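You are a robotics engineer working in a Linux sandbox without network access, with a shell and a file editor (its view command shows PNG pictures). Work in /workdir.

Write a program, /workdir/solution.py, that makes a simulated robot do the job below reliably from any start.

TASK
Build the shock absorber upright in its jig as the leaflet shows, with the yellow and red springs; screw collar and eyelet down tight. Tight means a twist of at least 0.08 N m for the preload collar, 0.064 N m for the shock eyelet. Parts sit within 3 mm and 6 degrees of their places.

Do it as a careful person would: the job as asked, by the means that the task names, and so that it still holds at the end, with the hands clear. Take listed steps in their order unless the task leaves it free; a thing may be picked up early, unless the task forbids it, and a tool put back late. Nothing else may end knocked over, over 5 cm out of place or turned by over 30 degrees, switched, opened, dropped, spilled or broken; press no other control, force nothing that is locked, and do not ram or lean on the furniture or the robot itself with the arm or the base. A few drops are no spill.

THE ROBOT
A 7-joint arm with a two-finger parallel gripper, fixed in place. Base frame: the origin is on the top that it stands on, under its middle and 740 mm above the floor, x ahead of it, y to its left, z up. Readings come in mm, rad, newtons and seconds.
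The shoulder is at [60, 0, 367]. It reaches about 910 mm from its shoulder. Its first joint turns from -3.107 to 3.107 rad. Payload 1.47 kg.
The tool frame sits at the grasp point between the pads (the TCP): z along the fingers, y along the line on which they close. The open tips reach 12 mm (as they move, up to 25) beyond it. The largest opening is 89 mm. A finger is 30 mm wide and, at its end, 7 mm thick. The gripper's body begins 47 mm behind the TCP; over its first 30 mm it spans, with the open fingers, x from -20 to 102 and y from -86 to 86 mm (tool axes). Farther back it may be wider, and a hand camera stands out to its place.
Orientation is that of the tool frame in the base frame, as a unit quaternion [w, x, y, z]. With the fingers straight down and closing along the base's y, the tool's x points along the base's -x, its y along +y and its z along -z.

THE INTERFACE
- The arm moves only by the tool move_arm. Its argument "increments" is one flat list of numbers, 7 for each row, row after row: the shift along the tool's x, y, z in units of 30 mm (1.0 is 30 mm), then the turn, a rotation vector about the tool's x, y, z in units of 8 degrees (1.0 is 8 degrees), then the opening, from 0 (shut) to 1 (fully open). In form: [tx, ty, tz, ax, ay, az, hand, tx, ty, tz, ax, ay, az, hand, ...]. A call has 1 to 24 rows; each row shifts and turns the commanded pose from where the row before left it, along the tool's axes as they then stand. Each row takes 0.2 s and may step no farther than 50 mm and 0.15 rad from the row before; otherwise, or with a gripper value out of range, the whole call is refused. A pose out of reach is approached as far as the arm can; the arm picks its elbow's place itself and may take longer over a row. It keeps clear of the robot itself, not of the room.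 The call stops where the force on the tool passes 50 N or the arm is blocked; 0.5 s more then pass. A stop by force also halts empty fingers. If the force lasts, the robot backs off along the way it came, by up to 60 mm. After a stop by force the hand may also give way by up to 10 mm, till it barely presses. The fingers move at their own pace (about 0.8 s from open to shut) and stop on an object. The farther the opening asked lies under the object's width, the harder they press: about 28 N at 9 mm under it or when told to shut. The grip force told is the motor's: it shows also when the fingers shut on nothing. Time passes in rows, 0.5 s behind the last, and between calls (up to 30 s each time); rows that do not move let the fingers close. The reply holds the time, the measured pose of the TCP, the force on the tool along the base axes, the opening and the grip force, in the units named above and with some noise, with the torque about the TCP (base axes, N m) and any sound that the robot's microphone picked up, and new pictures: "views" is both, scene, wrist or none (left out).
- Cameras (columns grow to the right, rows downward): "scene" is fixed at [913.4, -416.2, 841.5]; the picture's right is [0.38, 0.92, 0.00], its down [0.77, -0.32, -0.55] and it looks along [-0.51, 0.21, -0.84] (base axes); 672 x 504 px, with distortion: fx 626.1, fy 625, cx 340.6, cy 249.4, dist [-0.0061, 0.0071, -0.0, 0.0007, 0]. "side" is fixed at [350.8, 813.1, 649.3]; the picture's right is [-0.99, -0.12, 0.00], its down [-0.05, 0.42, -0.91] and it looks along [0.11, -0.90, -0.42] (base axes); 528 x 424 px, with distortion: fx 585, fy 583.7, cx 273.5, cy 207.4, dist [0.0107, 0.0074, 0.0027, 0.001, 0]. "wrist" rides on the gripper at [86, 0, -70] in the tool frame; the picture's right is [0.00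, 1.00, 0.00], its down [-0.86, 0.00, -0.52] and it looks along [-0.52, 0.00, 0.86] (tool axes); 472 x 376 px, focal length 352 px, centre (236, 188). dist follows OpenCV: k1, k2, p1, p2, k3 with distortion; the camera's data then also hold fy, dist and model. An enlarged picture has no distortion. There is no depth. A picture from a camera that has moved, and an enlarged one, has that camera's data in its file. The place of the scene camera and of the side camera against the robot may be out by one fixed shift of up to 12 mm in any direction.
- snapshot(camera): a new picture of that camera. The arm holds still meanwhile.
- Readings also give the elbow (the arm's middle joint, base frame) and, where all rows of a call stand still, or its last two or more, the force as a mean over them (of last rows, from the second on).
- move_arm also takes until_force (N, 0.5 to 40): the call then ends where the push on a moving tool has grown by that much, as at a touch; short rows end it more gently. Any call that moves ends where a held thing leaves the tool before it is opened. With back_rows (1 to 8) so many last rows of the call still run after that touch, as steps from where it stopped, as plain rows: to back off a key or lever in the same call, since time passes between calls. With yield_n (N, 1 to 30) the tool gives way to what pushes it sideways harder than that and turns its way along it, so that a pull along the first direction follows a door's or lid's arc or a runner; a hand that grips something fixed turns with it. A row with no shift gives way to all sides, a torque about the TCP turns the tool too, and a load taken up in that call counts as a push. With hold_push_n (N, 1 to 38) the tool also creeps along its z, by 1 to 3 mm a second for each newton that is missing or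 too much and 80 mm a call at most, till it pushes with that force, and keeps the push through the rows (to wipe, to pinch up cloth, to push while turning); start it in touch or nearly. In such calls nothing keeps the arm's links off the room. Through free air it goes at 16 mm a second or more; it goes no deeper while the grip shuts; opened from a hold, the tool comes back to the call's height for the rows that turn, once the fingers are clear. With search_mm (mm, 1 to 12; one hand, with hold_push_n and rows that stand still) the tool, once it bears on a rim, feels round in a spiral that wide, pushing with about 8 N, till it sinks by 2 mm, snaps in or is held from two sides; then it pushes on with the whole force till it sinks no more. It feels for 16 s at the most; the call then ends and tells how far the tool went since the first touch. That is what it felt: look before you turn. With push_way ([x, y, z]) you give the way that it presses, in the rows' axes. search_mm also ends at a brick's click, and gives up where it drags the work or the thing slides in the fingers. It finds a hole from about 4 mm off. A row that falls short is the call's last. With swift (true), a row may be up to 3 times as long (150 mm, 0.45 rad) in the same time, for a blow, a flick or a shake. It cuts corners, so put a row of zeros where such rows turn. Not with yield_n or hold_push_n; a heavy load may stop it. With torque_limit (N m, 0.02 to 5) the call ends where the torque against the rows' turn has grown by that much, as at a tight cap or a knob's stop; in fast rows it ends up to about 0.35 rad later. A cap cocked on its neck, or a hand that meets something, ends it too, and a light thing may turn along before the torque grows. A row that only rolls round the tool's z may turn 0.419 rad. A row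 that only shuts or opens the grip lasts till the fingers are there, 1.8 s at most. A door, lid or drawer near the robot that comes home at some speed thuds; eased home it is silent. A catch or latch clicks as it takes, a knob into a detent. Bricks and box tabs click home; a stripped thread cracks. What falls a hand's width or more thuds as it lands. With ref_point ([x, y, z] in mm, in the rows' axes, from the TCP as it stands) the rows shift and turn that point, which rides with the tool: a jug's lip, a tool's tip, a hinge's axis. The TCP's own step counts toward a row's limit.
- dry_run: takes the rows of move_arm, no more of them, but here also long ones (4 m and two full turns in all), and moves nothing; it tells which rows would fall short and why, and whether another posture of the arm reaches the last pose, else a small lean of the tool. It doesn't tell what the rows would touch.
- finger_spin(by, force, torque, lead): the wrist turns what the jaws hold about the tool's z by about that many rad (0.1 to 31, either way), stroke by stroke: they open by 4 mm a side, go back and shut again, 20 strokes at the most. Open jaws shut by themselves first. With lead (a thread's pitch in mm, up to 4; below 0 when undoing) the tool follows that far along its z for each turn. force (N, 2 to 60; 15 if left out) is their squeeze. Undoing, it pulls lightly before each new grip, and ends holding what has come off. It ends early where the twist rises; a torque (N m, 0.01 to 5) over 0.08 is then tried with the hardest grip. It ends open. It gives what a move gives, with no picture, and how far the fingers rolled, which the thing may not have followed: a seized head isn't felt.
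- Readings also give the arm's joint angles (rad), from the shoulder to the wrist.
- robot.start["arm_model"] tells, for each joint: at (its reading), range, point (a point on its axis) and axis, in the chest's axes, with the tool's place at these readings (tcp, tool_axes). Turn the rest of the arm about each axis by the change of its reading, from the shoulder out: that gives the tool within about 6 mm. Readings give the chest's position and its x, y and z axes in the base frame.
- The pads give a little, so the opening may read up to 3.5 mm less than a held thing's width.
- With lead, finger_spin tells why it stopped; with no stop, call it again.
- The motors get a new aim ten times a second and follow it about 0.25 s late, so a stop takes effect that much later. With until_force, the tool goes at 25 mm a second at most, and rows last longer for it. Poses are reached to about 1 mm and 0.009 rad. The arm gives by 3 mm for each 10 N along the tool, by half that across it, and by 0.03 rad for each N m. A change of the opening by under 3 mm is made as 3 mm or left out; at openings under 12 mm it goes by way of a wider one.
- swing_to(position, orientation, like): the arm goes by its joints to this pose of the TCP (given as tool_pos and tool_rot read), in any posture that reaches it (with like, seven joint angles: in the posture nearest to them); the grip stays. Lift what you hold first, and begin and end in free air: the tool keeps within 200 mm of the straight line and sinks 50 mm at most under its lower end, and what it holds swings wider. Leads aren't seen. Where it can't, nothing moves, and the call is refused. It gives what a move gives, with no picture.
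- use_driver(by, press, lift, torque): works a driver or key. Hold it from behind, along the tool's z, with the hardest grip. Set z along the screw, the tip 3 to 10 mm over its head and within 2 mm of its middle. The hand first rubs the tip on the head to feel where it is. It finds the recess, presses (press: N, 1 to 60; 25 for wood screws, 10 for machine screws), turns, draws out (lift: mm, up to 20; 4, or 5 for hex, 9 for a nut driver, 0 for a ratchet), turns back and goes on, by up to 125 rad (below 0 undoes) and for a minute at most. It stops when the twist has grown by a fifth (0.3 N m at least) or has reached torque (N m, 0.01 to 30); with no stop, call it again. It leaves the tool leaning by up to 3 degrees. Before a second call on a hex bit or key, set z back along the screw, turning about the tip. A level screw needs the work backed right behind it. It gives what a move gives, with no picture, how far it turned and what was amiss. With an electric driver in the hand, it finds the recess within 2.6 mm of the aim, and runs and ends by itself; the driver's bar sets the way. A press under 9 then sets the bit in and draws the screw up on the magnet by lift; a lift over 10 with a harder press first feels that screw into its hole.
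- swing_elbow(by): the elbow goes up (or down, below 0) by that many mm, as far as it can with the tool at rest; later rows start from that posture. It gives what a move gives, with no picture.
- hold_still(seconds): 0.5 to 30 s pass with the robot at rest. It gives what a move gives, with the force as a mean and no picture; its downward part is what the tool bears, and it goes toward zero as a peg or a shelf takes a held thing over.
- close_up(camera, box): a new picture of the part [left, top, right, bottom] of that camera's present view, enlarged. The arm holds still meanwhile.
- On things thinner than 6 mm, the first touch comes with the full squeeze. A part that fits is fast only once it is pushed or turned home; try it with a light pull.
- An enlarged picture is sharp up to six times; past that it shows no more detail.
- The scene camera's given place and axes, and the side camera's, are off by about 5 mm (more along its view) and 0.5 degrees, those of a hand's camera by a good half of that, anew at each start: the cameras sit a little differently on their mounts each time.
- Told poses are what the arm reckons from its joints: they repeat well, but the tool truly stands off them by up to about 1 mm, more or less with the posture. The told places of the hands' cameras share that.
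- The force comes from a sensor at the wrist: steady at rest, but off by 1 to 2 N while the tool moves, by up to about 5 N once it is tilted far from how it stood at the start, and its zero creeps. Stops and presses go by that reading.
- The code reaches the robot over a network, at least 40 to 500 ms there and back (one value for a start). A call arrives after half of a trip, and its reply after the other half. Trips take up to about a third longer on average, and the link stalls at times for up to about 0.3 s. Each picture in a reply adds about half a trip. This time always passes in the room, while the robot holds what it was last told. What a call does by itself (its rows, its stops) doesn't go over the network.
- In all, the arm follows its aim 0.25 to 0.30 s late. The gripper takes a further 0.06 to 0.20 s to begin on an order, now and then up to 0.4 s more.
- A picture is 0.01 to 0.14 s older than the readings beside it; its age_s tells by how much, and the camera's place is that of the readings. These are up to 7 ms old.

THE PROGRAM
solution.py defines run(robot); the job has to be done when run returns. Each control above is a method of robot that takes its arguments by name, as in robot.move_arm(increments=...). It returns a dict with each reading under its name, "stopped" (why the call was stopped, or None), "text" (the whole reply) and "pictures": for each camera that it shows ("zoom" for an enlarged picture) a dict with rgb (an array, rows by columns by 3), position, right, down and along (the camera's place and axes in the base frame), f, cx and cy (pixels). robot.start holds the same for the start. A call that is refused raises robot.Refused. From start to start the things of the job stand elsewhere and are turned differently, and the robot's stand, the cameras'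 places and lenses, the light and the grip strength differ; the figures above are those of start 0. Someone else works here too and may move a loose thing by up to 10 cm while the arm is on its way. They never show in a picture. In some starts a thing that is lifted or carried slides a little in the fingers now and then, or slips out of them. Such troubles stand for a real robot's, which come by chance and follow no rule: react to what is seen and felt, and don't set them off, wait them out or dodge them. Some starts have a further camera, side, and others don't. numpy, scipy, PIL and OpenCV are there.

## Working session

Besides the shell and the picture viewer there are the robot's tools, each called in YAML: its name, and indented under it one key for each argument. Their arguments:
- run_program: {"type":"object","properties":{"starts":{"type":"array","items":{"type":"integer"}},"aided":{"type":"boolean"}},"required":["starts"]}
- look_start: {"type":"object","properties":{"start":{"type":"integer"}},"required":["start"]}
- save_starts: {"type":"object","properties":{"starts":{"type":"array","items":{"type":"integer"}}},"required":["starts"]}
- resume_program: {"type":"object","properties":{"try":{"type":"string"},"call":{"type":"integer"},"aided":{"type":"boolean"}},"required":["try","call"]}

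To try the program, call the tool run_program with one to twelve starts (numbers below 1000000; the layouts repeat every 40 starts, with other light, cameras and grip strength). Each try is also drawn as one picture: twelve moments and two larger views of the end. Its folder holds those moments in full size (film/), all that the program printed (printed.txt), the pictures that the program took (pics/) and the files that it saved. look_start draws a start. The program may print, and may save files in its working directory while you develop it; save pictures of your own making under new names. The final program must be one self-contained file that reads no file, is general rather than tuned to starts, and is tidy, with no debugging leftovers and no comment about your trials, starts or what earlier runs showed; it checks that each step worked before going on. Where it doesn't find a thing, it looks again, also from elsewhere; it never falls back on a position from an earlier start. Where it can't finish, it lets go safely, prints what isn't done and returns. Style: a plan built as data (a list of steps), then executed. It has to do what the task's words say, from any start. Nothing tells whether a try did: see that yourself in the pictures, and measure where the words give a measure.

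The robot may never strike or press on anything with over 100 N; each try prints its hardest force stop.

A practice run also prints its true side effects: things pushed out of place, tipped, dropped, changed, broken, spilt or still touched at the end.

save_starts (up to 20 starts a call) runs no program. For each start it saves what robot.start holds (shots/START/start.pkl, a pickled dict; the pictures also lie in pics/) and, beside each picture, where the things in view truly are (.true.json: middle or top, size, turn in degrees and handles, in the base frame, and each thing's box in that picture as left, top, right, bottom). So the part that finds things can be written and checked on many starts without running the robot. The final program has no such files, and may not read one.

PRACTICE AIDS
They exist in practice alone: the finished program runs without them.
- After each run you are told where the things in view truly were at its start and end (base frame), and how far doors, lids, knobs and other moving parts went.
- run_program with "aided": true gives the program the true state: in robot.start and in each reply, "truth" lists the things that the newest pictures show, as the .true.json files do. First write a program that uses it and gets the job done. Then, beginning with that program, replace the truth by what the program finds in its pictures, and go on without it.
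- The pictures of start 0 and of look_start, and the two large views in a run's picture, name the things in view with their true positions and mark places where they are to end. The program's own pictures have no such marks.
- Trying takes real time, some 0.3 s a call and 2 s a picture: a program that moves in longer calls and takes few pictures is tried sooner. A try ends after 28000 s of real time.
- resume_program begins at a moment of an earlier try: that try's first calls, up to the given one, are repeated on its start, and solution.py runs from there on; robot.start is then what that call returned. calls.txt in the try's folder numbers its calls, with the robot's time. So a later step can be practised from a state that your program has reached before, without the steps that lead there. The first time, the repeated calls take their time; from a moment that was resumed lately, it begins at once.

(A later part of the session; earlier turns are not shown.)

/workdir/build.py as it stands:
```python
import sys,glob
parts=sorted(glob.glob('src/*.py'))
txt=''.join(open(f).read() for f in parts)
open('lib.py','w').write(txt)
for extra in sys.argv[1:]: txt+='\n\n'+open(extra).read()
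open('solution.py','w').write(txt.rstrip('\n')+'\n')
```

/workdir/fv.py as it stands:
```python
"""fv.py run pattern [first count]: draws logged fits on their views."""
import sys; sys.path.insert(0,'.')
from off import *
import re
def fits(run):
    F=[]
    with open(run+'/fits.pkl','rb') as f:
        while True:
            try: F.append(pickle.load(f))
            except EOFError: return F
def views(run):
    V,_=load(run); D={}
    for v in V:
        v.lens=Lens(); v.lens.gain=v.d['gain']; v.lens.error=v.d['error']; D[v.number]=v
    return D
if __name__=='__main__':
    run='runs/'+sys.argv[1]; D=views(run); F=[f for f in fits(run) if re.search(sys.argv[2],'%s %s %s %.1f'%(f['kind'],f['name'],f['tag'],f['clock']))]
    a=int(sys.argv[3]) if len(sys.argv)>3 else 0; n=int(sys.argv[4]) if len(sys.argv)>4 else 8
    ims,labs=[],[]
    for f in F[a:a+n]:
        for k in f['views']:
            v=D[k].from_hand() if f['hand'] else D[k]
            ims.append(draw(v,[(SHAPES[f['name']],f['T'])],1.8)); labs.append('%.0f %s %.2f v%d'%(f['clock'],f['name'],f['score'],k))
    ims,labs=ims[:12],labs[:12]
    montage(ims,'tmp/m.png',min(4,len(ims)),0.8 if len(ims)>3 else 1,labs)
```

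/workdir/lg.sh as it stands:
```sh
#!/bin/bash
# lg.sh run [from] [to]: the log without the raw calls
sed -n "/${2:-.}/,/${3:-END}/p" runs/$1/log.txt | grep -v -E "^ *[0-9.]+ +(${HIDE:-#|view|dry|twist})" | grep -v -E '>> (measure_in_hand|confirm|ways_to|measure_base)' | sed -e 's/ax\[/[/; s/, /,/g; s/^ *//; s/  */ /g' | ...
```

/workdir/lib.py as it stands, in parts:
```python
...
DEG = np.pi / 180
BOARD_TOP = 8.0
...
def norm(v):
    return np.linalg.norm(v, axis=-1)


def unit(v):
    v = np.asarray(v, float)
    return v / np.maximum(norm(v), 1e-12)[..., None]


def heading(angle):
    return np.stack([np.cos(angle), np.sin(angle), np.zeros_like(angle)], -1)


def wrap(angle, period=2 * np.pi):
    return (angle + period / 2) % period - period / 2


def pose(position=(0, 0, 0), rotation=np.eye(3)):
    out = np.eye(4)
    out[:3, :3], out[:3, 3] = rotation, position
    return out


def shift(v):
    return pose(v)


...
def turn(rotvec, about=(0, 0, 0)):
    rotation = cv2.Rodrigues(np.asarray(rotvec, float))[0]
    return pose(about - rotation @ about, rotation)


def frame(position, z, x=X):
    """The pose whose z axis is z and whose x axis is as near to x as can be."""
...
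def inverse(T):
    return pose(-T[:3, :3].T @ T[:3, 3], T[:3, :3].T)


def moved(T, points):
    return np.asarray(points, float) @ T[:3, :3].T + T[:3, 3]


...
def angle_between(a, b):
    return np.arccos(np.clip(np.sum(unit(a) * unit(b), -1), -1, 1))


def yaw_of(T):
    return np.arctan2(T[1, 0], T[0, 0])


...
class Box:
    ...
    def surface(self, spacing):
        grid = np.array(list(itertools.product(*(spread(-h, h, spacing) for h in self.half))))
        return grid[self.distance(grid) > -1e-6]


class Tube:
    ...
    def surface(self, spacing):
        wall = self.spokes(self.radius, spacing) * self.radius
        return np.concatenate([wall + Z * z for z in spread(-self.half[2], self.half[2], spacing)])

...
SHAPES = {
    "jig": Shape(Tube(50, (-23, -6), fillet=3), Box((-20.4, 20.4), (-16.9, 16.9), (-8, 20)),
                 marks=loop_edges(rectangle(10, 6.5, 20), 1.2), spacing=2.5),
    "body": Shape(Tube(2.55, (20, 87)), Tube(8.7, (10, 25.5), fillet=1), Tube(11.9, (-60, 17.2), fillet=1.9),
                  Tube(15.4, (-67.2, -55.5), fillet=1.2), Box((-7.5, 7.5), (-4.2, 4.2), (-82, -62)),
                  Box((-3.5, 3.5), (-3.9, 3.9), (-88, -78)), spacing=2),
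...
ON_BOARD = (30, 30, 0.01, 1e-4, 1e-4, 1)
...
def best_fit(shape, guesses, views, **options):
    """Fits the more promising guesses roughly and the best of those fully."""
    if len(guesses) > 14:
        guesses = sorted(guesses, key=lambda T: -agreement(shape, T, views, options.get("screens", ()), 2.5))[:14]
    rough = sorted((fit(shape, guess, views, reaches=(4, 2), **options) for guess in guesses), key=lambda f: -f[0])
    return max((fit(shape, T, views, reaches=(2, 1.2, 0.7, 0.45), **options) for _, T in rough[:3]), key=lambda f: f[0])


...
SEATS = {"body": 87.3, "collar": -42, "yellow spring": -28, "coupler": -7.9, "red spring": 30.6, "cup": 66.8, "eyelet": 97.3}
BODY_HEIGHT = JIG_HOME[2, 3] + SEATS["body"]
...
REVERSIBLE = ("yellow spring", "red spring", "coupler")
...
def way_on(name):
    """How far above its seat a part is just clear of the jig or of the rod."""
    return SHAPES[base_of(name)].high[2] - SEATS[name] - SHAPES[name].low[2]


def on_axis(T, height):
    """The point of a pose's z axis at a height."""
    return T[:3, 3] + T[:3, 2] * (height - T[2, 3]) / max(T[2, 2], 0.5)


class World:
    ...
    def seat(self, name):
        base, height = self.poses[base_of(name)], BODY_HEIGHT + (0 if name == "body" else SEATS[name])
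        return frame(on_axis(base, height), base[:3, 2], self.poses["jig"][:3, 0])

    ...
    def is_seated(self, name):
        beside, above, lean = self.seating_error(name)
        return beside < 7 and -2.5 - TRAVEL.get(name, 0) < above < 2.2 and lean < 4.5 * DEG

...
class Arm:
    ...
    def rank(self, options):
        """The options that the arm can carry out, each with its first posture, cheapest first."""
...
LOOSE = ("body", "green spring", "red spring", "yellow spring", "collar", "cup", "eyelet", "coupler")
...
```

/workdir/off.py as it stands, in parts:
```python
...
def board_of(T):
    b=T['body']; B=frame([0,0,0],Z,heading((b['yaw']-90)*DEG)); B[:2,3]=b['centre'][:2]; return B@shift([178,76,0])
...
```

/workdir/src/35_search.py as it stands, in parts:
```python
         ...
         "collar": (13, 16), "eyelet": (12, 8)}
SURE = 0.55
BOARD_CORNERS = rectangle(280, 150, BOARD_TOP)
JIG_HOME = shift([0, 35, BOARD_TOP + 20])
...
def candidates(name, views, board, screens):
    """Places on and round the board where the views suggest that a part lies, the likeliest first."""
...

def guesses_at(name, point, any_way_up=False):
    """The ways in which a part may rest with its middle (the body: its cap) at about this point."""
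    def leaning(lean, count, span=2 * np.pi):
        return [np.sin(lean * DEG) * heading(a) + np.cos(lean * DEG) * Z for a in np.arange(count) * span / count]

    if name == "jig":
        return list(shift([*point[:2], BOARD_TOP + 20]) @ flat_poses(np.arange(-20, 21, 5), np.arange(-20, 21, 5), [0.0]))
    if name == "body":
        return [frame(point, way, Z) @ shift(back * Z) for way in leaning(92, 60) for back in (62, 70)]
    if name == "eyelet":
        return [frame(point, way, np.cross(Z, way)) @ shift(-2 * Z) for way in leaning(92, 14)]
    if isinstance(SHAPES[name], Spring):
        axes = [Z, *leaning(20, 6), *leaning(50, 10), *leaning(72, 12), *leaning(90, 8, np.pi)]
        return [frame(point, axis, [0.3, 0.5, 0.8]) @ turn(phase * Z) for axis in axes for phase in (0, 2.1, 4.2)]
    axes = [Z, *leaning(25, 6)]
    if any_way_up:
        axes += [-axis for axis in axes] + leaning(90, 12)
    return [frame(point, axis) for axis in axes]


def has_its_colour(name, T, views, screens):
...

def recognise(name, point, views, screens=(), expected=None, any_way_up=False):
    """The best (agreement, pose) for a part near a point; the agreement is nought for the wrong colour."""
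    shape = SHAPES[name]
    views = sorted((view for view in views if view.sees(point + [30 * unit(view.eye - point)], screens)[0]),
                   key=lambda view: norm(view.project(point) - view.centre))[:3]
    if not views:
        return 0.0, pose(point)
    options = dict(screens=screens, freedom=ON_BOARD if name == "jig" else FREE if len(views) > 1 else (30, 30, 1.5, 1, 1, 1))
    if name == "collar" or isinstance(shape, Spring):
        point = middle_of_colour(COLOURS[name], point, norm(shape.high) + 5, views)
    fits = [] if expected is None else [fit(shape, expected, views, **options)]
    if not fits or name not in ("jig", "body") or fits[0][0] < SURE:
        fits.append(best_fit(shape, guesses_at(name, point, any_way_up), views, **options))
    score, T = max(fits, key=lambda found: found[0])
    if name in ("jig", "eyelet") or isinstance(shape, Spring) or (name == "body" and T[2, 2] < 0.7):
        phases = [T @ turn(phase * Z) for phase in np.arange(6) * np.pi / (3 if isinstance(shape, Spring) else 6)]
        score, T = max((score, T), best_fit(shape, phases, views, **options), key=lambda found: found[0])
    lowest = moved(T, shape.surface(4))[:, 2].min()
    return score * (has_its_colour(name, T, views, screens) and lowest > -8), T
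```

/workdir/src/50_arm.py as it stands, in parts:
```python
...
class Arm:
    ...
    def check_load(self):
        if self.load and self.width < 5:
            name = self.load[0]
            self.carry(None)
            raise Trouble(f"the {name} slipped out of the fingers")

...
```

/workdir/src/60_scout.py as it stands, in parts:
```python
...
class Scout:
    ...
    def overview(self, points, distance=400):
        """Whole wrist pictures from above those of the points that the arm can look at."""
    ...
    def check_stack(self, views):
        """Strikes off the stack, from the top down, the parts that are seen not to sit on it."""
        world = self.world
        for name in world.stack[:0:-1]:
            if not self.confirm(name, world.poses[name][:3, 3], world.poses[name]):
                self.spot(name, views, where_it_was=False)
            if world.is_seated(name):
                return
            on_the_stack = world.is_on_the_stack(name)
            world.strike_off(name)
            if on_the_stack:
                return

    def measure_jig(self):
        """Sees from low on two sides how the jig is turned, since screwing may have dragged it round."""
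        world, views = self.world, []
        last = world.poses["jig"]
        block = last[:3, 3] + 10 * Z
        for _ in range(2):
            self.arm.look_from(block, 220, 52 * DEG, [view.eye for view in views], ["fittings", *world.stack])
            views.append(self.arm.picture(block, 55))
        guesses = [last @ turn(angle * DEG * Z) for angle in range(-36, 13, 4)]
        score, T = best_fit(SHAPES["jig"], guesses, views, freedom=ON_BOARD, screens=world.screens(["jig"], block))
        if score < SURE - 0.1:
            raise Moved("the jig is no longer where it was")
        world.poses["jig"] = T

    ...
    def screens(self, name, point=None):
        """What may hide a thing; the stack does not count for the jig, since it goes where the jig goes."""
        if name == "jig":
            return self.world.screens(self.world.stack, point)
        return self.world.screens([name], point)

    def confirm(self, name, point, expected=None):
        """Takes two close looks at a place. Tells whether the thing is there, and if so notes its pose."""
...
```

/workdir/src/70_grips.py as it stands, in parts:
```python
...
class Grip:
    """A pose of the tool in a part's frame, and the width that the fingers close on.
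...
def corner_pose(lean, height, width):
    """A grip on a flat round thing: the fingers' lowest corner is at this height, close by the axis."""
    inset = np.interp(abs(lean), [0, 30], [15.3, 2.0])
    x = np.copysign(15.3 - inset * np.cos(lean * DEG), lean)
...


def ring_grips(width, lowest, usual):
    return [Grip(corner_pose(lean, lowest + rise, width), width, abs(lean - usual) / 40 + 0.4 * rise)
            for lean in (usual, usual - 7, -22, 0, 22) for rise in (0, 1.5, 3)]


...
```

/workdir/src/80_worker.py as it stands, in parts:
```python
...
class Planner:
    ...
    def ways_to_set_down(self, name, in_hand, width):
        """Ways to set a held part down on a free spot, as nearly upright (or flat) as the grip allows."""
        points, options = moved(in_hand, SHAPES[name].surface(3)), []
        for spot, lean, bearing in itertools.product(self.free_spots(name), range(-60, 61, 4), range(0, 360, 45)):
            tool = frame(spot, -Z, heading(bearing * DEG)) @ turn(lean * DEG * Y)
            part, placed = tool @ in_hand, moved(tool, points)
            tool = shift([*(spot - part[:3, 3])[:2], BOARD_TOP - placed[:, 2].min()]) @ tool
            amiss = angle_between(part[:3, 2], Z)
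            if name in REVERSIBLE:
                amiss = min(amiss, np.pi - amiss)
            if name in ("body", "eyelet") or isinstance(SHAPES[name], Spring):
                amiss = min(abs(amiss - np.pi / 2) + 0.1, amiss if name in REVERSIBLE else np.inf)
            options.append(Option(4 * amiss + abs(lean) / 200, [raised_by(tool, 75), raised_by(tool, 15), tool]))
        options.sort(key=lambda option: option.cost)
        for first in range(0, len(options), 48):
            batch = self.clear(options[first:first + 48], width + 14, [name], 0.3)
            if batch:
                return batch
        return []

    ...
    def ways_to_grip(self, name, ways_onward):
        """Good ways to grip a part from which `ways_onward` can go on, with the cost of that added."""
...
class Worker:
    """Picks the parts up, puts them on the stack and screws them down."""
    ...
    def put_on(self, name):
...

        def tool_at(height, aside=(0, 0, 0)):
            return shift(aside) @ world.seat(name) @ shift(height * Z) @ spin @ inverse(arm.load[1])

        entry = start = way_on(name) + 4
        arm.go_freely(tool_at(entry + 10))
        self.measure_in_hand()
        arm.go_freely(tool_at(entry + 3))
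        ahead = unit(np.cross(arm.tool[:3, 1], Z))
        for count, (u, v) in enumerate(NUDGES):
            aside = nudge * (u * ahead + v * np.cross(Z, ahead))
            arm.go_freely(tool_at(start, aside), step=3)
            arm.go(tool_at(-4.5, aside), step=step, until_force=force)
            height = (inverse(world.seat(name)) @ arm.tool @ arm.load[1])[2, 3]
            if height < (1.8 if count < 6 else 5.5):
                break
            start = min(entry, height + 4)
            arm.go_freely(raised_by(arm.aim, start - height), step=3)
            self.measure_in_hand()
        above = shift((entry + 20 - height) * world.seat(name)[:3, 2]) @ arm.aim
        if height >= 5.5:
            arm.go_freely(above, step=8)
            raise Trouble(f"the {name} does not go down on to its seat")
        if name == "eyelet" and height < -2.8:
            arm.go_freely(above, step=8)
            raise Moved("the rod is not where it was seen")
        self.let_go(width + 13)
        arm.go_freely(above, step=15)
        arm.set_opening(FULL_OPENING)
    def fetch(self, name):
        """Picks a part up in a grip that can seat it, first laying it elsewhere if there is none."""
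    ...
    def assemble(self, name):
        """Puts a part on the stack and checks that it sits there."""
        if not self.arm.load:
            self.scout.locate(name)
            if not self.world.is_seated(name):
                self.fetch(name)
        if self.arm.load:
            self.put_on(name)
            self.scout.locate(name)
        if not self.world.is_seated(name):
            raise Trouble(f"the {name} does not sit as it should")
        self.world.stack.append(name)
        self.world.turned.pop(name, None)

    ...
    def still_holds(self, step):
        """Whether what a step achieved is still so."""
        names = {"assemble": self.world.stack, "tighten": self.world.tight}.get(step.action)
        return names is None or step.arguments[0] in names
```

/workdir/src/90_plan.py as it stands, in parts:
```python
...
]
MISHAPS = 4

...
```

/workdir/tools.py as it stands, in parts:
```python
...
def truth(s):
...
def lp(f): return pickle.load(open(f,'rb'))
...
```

```bash
cd /workdir; python3 fv.py 033_start14 'fit yellow.*measure_in_hand' 0 3; ./lg.sh 033_start14 '>> pick:yellow' '>> put_on:yellow'; awk '$1>=505 && $1<=530' runs/033_start14/log.txt | grep -E '#' | sed -e 's/, /,/g; s/^ *//; s/  */ /g; s/ q \[[^]]*\]//; s/move_//; s/the force on the tool changed.*//' | cut -c1-170
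```

```text
502.6 >> pick:yellow spring
509.1 entered cost 0.54 of 8 last [752.8,115.5,45.8] [0.02,0.544,-0.839] yaw87.7 x [0.03,0.84,0.54] [(0.0,-33),52]
510.2 fit yellow spring 0.99 [753.0,123.3,25.7] [0.002,-0.0,1.0] yaw21.2 d [-0.04,-0.34,0.0] r [0.05,0.01,-0.0] TRUE [754.0,123.0,26.0] tilt0 yaw13.0
520.7 fit yellow spring 0.95 [-2.8,-0.0,22.3] [0.517,-0.006,-0.856] yaw69.7 d [0.84,-0.04,1.06] r [-0.45,1.77,-0.03] TRUE [753.0,124.0,95.0] tilt1 yaw12.0
520.7 best yellow spring 0.98 [-4.7,-0.0,24.7] [0.536,-0.006,-0.844] yaw71.7 0.6s
520.7 >> put_on:yellow spring
506.4 #358  2 [729.9,106.2,139.2] F [-0.14,-0.09,0.1] T [0.01,0.0,0.01] w 52.1 
508.3 #359 swing 0 [753.0,115.1,120.8] F [-0.5,-0.2,-0.1] T [0.01,-0.02,-0.02] w 52.1 
509.1 #360  1 [752.8,115.6,120.6] F [-0.49,-0.03,-0.01] T [0.0,0.01,0.0] w 52.1 
510.2 #362  2 [752.8,115.5,120.7] F [-0.53,-0.04,0.03] T [0.0,-0.02,-0.02] w 52.1 
513.7 #364  13 {'until_force': 7} [752.5,114.8,59.9] F [-0.2,0.0,-0.2] T [0.0,0.03,0.01] w 52.1 
515.9 #365  8 {'until_force': 7} [752.5,114.6,45.8] F [-0.2,-0.2,0.0] T [0.0,0.03,0.01] w 52.1 
517.9 #366  2 [752.9,114.8,45.5] F [-0.36,-0.21,-0.04] T [0.09,-0.05,-0.03] w 34.7 
519.1 #367  3 [752.6,114.5,57.3] F [-0.6,-0.1,-0.1] T [-0.02,-0.03,-0.03] w 34.7 
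520.7 #368  5 [752.6,114.8,120.8] F [-0.3,0.1,0.1] T [-0.05,0.01,0.0] w 34.7 
523.4 #370 swing 0 [506.7,169.3,265.1] F [-0.5,-0.3,0.0] T [0.01,-0.06,-0.02] w 34.7 
524.2 #371  1 [507.1,169.2,265.4] F [-0.28,-0.27,-0.14] T [0.0,-0.06,-0.01] w 34.7 
525.8 #374  4 [553.8,196.7,275.2] F [-0.4,-0.4,0.2] T [0.0,-0.08,-0.02] w 34.7 
527.7 #377  5 [491.5,117.5,275.3] F [-0.8,-0.2,-0.1] T [-0.01,-0.1,-0.03] w 34.7 
528.9 #379  2 [507.4,169.4,265.4] F [-0.8,-0.5,-0.2] T [0.04,-0.09,-0.04] w 34.7 
```

View /workdir/tmp/m.png

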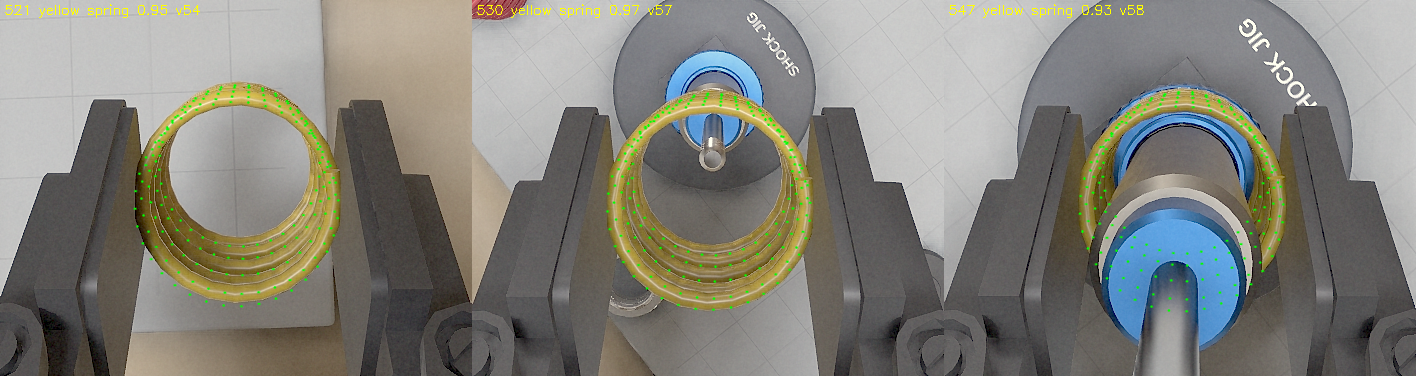

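```bash
cd /workdir; cat > tmp/jigyaw.py <<'EOF'
import sys; sys.path.insert(0,'.')
from fv import *
for run in sorted(glob.glob('runs/033_*')):
    D=views(run); F=fits(run)
    for f in F:
        if f['tag'].startswith('measure_jig') and f['kind']=='best':
            V=[D[k] for k in f['views']]; T=f['T']
            body=frame(on_axis(T,BODY_HEIGHT),Z,T[:3,0])
            scr=[(SHAPES['body'],body)]+[(SHAPES[n],body@shift((SEATS[n]-(6 if n=='collar' else 0))*Z)) for n in ('collar','yellow spring','coupler','red spring','cup')]
            a=best_fit(SHAPES['jig'],[T@turn(x*DEG*Z) for x in range(-90,90,4)],V,freedom=ON_BOARD,screens=scr)
            b=best_fit(SHAPES['jig'],[T@turn(x*DEG*Z) for x in range(60,120,4)],V,freedom=ON_BOARD,screens=scr)
            print(run,'%.2f | all %.2f %.1f | cross %.2f %.1f | true %s'%(f['score'],a[0],np.degrees(yaw_of(inverse(T)@a[1])),b[0],np.degrees(yaw_of(inverse(T)@b[1])),np.round(wrap(V[-1].truth['body']['yaw']-np.degrees(yaw_of(T)),90),1)))
EOF
python3 tmp/jigyaw.py
```

```text
runs/033_start11 0.82 | all 0.82 0.0 | cross 0.64 78.6 | true -1.2
runs/033_start12 0.76 | all 0.77 -0.0 | cross 0.58 101.4 | true -2.5
runs/033_start14 0.70 | all 0.70 0.0 | cross 0.58 79.0 | true 0.2
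runs/033_start15 0.68 | all 0.68 0.0 | cross 0.53 78.5 | true -2.1
runs/033_start17 0.76 | all 0.77 0.1 | cross 0.61 78.3 | true -2.6
runs/033_start18 0.75 | all 0.76 0.0 | cross 0.61 78.7 | true -2.5
runs/033_start2 0.78 | all 0.78 0.0 | cross 0.61 78.3 | true -0.5
runs/033_start20 0.73 | all 0.73 -0.0 | cross 0.58 101.4 | true -0.2
runs/033_start3 0.75 | all 0.75 -0.0 | cross 0.60 101.5 | true -2.1
runs/033_start5 0.54 | all 0.56 0.0 | cross 0.49 79.7 | true -0.6
runs/033_start6 0.84 | all 0.84 0.0 | cross 0.62 78.5 | true -1.5
runs/033_start8 0.75 | all 0.76 -0.0 | cross 0.57 101.2 | true -1.8
```

```bash
cd /workdir; cp -r src tmp/src_033; python3 - <<'EOF'
import re
def sub(f,a,b):
    s=open('src/'+f).read(); assert s.count(a)==1,(f,a,s.count(a)); open('src/'+f,'w').write(s.replace(a,b))

# recognition
sub('35_search.py','def guesses_at(name, point, any_way_up=False):\n    """The ways in which a part may rest with its middle (the body: its cap) at about this point."""\n    def leaning(lean, count, span=2 * np.pi):\n        return [np.sin(lean * DEG) * heading(a) + np.cos(lean * DEG) * Z for a in np.arange(count) * span / count]\n\n',
'def leaning(lean, count, span=2 * np.pi):\n    """Directions all round that lean by so many degrees from the upright."""\n    return [np.sin(lean * DEG) * heading(a) + np.cos(lean * DEG) * Z for a in np.arange(count) * span / count]\n\n\ndef guesses_at(name, point):\n    """The usual ways in which a part rests with its middle (the body: its cap) at about this point."""\n')
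sub('35_search.py','''    axes = [Z, *leaning(25, 6)]
    if any_way_up:
        axes += [-axis for axis in axes] + leaning(90, 12)
    return [frame(point, axis) for axis in axes]
''','''    return [frame(point, axis) for axis in (Z, *leaning(25, 6))]


def lowest_point(name, T):
    return moved(T, SHAPES[name].surface(4))[:, 2].min()


def oddness(name, T):
    """A little against a ring's pose that is upside down, or rests neither on the board nor on the table."""
    if name not in RINGS:
        return 0.0
    lowest = lowest_point(name, T)
    return 0.04 * (T[2, 2] < -0.5) + 0.02 * min(abs(lowest), abs(lowest - BOARD_TOP), 5)
''')
sub('35_search.py','''        fits.append(best_fit(shape, guesses_at(name, point, any_way_up), views, **options))
    score, T = max(fits, key=lambda found: found[0])
''','''        fits.append(best_fit(shape, guesses_at(name, point), views, **options))
    if name in RINGS and may_have_fallen and point[2] < 60:
        for axes in ([-Z, *leaning(155, 6)], leaning(90, 12) + leaning(55, 8)):
            fits.append(best_fit(shape, [frame(point, axis) for axis in axes], views, **options))
    score, T = max(fits, key=lambda found: found[0] - oddness(name, found[1]))
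''')
sub('35_search.py','expected=None, any_way_up=False):','expected=None, may_have_fallen=False):')
sub('35_search.py','''    lowest = moved(T, shape.surface(4))[:, 2].min()
    return score * (has_its_colour(name, T, views, screens) and lowest > -8), T''','''    return score * (has_its_colour(name, T, views, screens) and lowest_point(name, T) > -8), T''')
sub('35_search.py','SURE = 0.55\n','RINGS = ("collar", "coupler", "cup")\nSPRINGS = ("green spring", "red spring", "yellow spring")\nSURE = 0.55\n')

# slips
sub('50_arm.py','        if self.load and self.width < 5:','        if self.load and (self.width < 5 or "left the tool" in (self.stopped or "")):')

# scout
sub('60_scout.py','for angle in range(-36, 13, 4)]','for angle in range(-88, 89, 4)]')
sub('60_scout.py','''    def measure_jig(self):''','''    def check_springs(self, *names):
        """Looks round the things that the hand is about to work at, for springs that now stand elsewhere."""
        poses = self.world.poses
        views = self.overview([poses[name][:3, 3] for name in names])
        for spring in SPRINGS:
            if spring in poses and spring not in (*names, *self.world.stack):
                for point in candidates(spring, views, poses["board"], self.screens(spring))[:1]:
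                    if norm((point - poses[spring][:3, 3])[:2]) > 20:
                        self.confirm(spring, point)

    def measure_jig(self):''')

# worker
sub('80_worker.py','''            if not self.world.is_seated(name):
                self.fetch(name)''','''            if not self.world.is_seated(name):
                self.scout.check_springs(name, "jig")
                self.fetch(name)''')
sub('80_worker.py','''        world = self.world
        resisted = self.screw_down''','''        world = self.world
        self.scout.check_springs("jig")
        resisted = self.screw_down''')
sub('80_worker.py','''        ahead = unit(np.cross(arm.tool[:3, 1], Z))
''','''        ahead = unit(np.cross(arm.tool[:3, 1], Z))
        # A part that has slid down in the fingers seems higher than it is; well on, it may be let go all the same.
        well_on, lowest = min(12, way_on(name) - 2.7), np.inf
''')
sub('80_worker.py','''            if height < (1.8 if count < 6 else 5.5):
                break
            start = min(entry, height + 4)
''','''            if height < 1.8 or (count >= 5 and height < min(well_on, lowest + 1)):
                break
            start, lowest = min(entry, height + 4), min(lowest, height)
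''')
sub('80_worker.py','if height >= 5.5:','if height >= well_on:')
sub('80_worker.py','''        """Whether what a step achieved is still so."""
''','''        """Whether what a step achieved is still so."""
        if step.action == "scout.measure_jig":
            return "eyelet" in self.world.stack
''')
sub('90_plan.py','MISHAPS = 4','MISHAPS = 10')

# grips for rings that have fallen over
sub('70_grips.py','''    return [Grip(corner_pose(lean, lowest + rise, width), width, abs(lean - usual) / 40 + 0.4 * rise)
            for lean in (usual, usual - 7, -22, 0, 22) for rise in (0, 1.5, 3)]
''','''    flat = [Grip(corner_pose(lean, lowest + rise, width), width, abs(lean - usual) / 40 + 0.4 * rise)
            for lean in (usual, usual - 7, -22, 0, 22) for rise in (0, 1.5, 3)]
    on_edge = [Grip(corner_pose(lean, lowest, width), width, 2 + abs(lean) / 100) for lean in (45, 55, -58, 70, -70, 90)]
    upside_down = [Grip(turn(np.pi * X) @ corner_pose(lean, -4.5, width), width, 3) for lean in (-65, -58, -50, -36)]
    return flat + on_edge + upside_down
''')
sub('80_worker.py','''                amiss = min(abs(amiss - np.pi / 2) + 0.1, amiss if name in REVERSIBLE else np.inf)
''','''                amiss = min(abs(amiss - np.pi / 2) + 0.1, amiss if name in REVERSIBLE else np.inf)
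            elif name == "collar" and amiss > 68 * DEG:
                amiss = 68 * DEG + abs(amiss - np.pi / 2)
''')
EOF
grep -n 'isinstance(SHAPES\[name\], Spring)\|isinstance(shape, Spring)' src/*.py; cat plan_test.py | head -60
```

```text
src/30_vision.py:168:    return (match_wire if isinstance(shape, Spring) else match_edges)(shape, *arguments)
src/35_search.py:142:    if isinstance(SHAPES[name], Spring):
src/35_search.py:161:    if name in ("jig", "body") or isinstance(SHAPES[name], Spring):
src/35_search.py:183:    if name == "collar" or isinstance(shape, Spring):
src/35_search.py:192:    if name in ("jig", "eyelet") or isinstance(shape, Spring) or (name == "body" and T[2, 2] < 0.7):
src/35_search.py:193:        phases = [T @ turn(phase * Z) for phase in np.arange(6) * np.pi / (3 if isinstance(shape, Spring) else 6)]
src/80_worker.py:43:            if name in ("body", "eyelet") or isinstance(SHAPES[name], Spring):
"""Offline planning test on true layouts."""
import sys; sys.path.insert(0,'.')
from off import *
from tools import lp,truth
import types
NAMES={'shock jig':'jig','shock body':'body','preload collar':'collar','short spring':'yellow spring','spring coupler':'coupler','long red spring':'red spring','spring cup':'cup','shock eyelet':'eyelet','long green spring':'green spring','shock kit board':'board','shock leaflet':'leaflet'}
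def make(start,P):
    w=Worker(types.SimpleNamespace(start=start)); w.world.poses.update(P); return w
def dry(w,tag):
    line=tag
    for n in SEATS:
        t0=time.time()
        r=w.grasp_options(n,w.seating_options)
        line+=' |%s %d'%(n[:3],len(r))
        if not r: r=w.grasp_options(n,w.resting_options); line+=' STAGE %d'%len(r)
        if r:
            g=r[0].detail[0]; line+=' c%.1f l%d'%(r[0].cost,round(np.degrees(np.arctan2(-g.tool[2,0],-g.tool[2,2]))) if n!='eyelet' else round(g.cost*10))
        line+=' %.0fs'%(time.time()-t0)
        w.world.poses[n]=w.seat(n); w.world.stack.append(n)
        if n in THREADS:
            try:
                r=w.arm.rank(w.stroke_options(n))[0]; line+=' S%d c%.1f'%(r.detail[1],r.cost)
            except Trouble as e: line+=' NOSTROKE'
            w.world.poses[n]=w.world.poses[n]@shift(-THREADS[n].travel*Z)
    print(line,flush=True)
if __name__=='__main__':
    GT=pickle.load(open('tmp/gt.pkl','rb'))
    for r in RUNS[int(sys.argv[1])::2]:
        V,lens,T,B,J=prep(r); s=int(r.split('start')[1])%40
        S=[v for v in V if v.tag.startswith('sur')]
        B=refine_board(B,S); P=dict(GT[r]); P.update({'board':B,'fittings':B,'leaflet':find_leaflet(B,[V[0]]+S),'green spring':pose(T['green spring']['centre'])})
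        dry(make(lp('shots/%d/start.pkl'%s),P),'%2d'%s)
def layout(r):
    GT=pickle.load(open('tmp/gt.pkl','rb'))
    V,lens,T,B,J=prep(r); s=int(r.split('start')[1])%40
    S=[v for v in V if v.tag.startswith('sur')]
    B=refine_board(B,S); P=dict(GT[r]); P.update({'board':B,'fittings':B,'leaflet':find_leaflet(B,[V[0]]+S),'green spring':pose(T['green spring']['centre'])})
    w=make(lp('shots/%d/start.pkl'%s),P); w.V=V; return w
def why(w,tool,opening,without=()):
    out={}
    for n in w.world.poses:
        if n in without: continue
        r=w.world.hand_clearance([tool],opening,[o for o in w.world.poses if o!=n])[0]
        if r<10: out[n]=round(float(r),1)
    return out
```

```bash
cd /workdir; sed -i 's/isinstance(SHAPES\[name\], Spring)/name in SPRINGS/; s/isinstance(shape, Spring)/name in SPRINGS/g' src/35_search.py src/80_worker.py; python3 build.py; cat > tmp/fliptest.py <<'EOF'
import sys; sys.path.insert(0,'.')
from off import *
from tools import lp,truth
import types
NAMES={'shock jig':'jig','shock body':'body','preload collar':'collar','short spring':'yellow spring','spring coupler':'coupler','long red spring':'red spring','spring cup':'cup','shock eyelet':'eyelet','long green spring':'green spring','shock kit board':'board','shock leaflet':'leaflet'}
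def make(s):
    T={NAMES.get(k,k):v for k,v in truth(s).items()}
    w=Worker(types.SimpleNamespace(start=lp('shots/%d/start.pkl'%s))); P=w.world.poses
    B=board_of(T); P.update(board=B,fittings=B,jig=B@JIG_HOME,leaflet=B@shift([0,215,0]))
    for n in LOOSE:
        if n in T: P[n]=pose(T[n]['centre'])
    P['eyelet']=frame(P['eyelet'][:3,3],X,Y) if 'eyelet' in P else pose([0,0,-100])
    P['body']=w.world.seat('body'); w.world.stack.append('body')
    return w
lean=lambda g: round(np.degrees(np.arctan2(-g.tool[2,0],-g.tool[2,2])))
if __name__=='__main__':
  for s in range(int(sys.argv[1]),12,2):
    w=make(s); P=w.world.poses; line='%2d'%s
    for n in ('collar','cup'):
        if n not in P: continue
        t0=time.time(); keep=P[n]; p=P[n][:3,3]
        P[n]=frame([p[0],p[1],14.5],-Z)
        r=w.planner.ways_to_grip(n,w.planner.ways_to_seat); line+=' | %s seat %d'%(n,len(r))
        r=w.planner.ways_to_grip(n,w.planner.ways_to_set_down); line+=' down %d'%len(r)
        if r:
            g=r[0].detail[0]; ih=inverse(r[0].path[-1])@P[n]
            o=w.arm.rank(w.planner.ways_to_set_down(n,ih,g.width))[0]; Q=o.path[-1]@ih
            line+=' lean %d amiss %.0f'%(lean(g),np.degrees(angle_between(Q[:3,2],Z)))
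            P[n]=frame(Q[:3,3],Q[:3,2]*[1,1,0])
            r=w.planner.ways_to_grip(n,w.planner.ways_to_seat); line+=' edge %d'%len(r)
            if r: line+=' lean %d c%.1f'%(lean(r[0].detail[0]),r[0].cost)
        P[n]=keep; line+=' %.0fs'%(time.time()-t0)
    print(line,flush=True)
EOF
(timeout 500 python3 tmp/fliptest.py 0 > tmp/a.txt 2>&1 & timeout 500 python3 tmp/fliptest.py 1 > tmp/b.txt 2>&1; wait); cat tmp/a.txt tmp/b.txt
```

```text
 0 | collar seat 0 down 30 lean 115 amiss 91 edge 9 lean 45 c3.8 15s | cup seat 0 down 30 lean 115 amiss 71 edge 10 lean 70 c4.1 13s
 2 | collar seat 0 down 30 lean 115 amiss 91 edge 1 lean 45 c2.9 11s | cup seat 0 down 30 lean 115 amiss 67 edge 1 lean 70 c3.4 12s
 4 | collar seat 0 down 30 lean 122 amiss 90 edge 4 lean 70 c3.8 10s | cup seat 0 down 30 lean 115 amiss 67 edge 3 lean 70 c3.5 12s
 6 | collar seat 0 down 30 lean 122 amiss 90 edge 5 lean 70 c4.0 11s | cup seat 0 down 30 lean 115 amiss 75 edge 4 lean 90 c5.1 12s
 8 | collar seat 0 down 22 lean 122 amiss 90 edge 1 lean 55 c3.2 14s | cup seat 0 down 30 lean 115 amiss 75 edge 1 lean 55 c3.2 12s
10 | collar seat 0 down 24 lean 122 amiss 90 edge 4 lean 70 c4.1 12s | cup seat 0 down 30 lean 115 amiss 71 edge 4 lean 70 c3.7 12s
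 1 | collar seat 0 down 30 lean 122 amiss 90 edge 1 lean 55 c3.0 10s | cup seat 0 down 30 lean 115 amiss 75 edge 1 lean 55 c3.0 11s
 3 | collar seat 0 down 24 lean 115 amiss 91 edge 3 lean 45 c3.5 13s | cup seat 0 down 30 lean 115 amiss 71 edge 13 lean 55 c3.8 20s
 5 | collar seat 0 down 30 lean 115 amiss 91 edge 9 lean 45 c4.0 14s | cup seat 0 down 30 lean 115 amiss 71 edge 2 lean 55 c3.5 15s
 7 | collar seat 0 down 23 lean 130 amiss 94 edge 1 lean 45 c3.1 9s | cup seat 0 down 30 lean 115 amiss 67 edge 1 lean 55 c3.0 17s
 9 | collar seat 0 down 23 lean 130 amiss 90 edge 2 lean 55 c3.3 11s | cup seat 0 down 30 lean 115 amiss 67 edge 5 lean 70 c3.7 14s
11 | collar seat 0 down 30 lean 115 amiss 91 edge 9 lean 45 c3.8 13s | cup seat 0 down 29 lean 115 amiss 67 edge 9 lean 90 c3.9 8s
```

```bash
cd /workdir; python3 build.py dev/hooks.py; python3 -c "import ast;ast.parse(open('solution.py').read())"; cat > tmp/cs.py <<'EOF'
import sys; sys.path.insert(0,'.')
from fv import *
# offline: candidates for springs in survey views vs truth
run='runs/033_start2'; D=views(run)
V=[v for v in D.values() if v.tag.startswith('survey')][:6]
T=V[-1].truth; B=board_of(D[8].truth) if 'body' in D[8].truth else None
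for v in V:
    print([ (s[:3],[int(norm((p-np.array(T[s]['centre']))[:2])) for p in candidates(s,[v],B,[])[:1]]) for s in SPRINGS])
EOF
python3 tmp/cs.py
```

```text
[('gre', [6]), ('red', []), ('yel', [])]
[('gre', [5]), ('red', [11]), ('yel', [])]
[('gre', [9]), ('red', [2]), ('yel', [4])]
[('gre', []), ('red', [4]), ('yel', [2])]
[('gre', []), ('red', []), ('yel', [3])]
[('gre', [4]), ('red', [11]), ('yel', [])]
```

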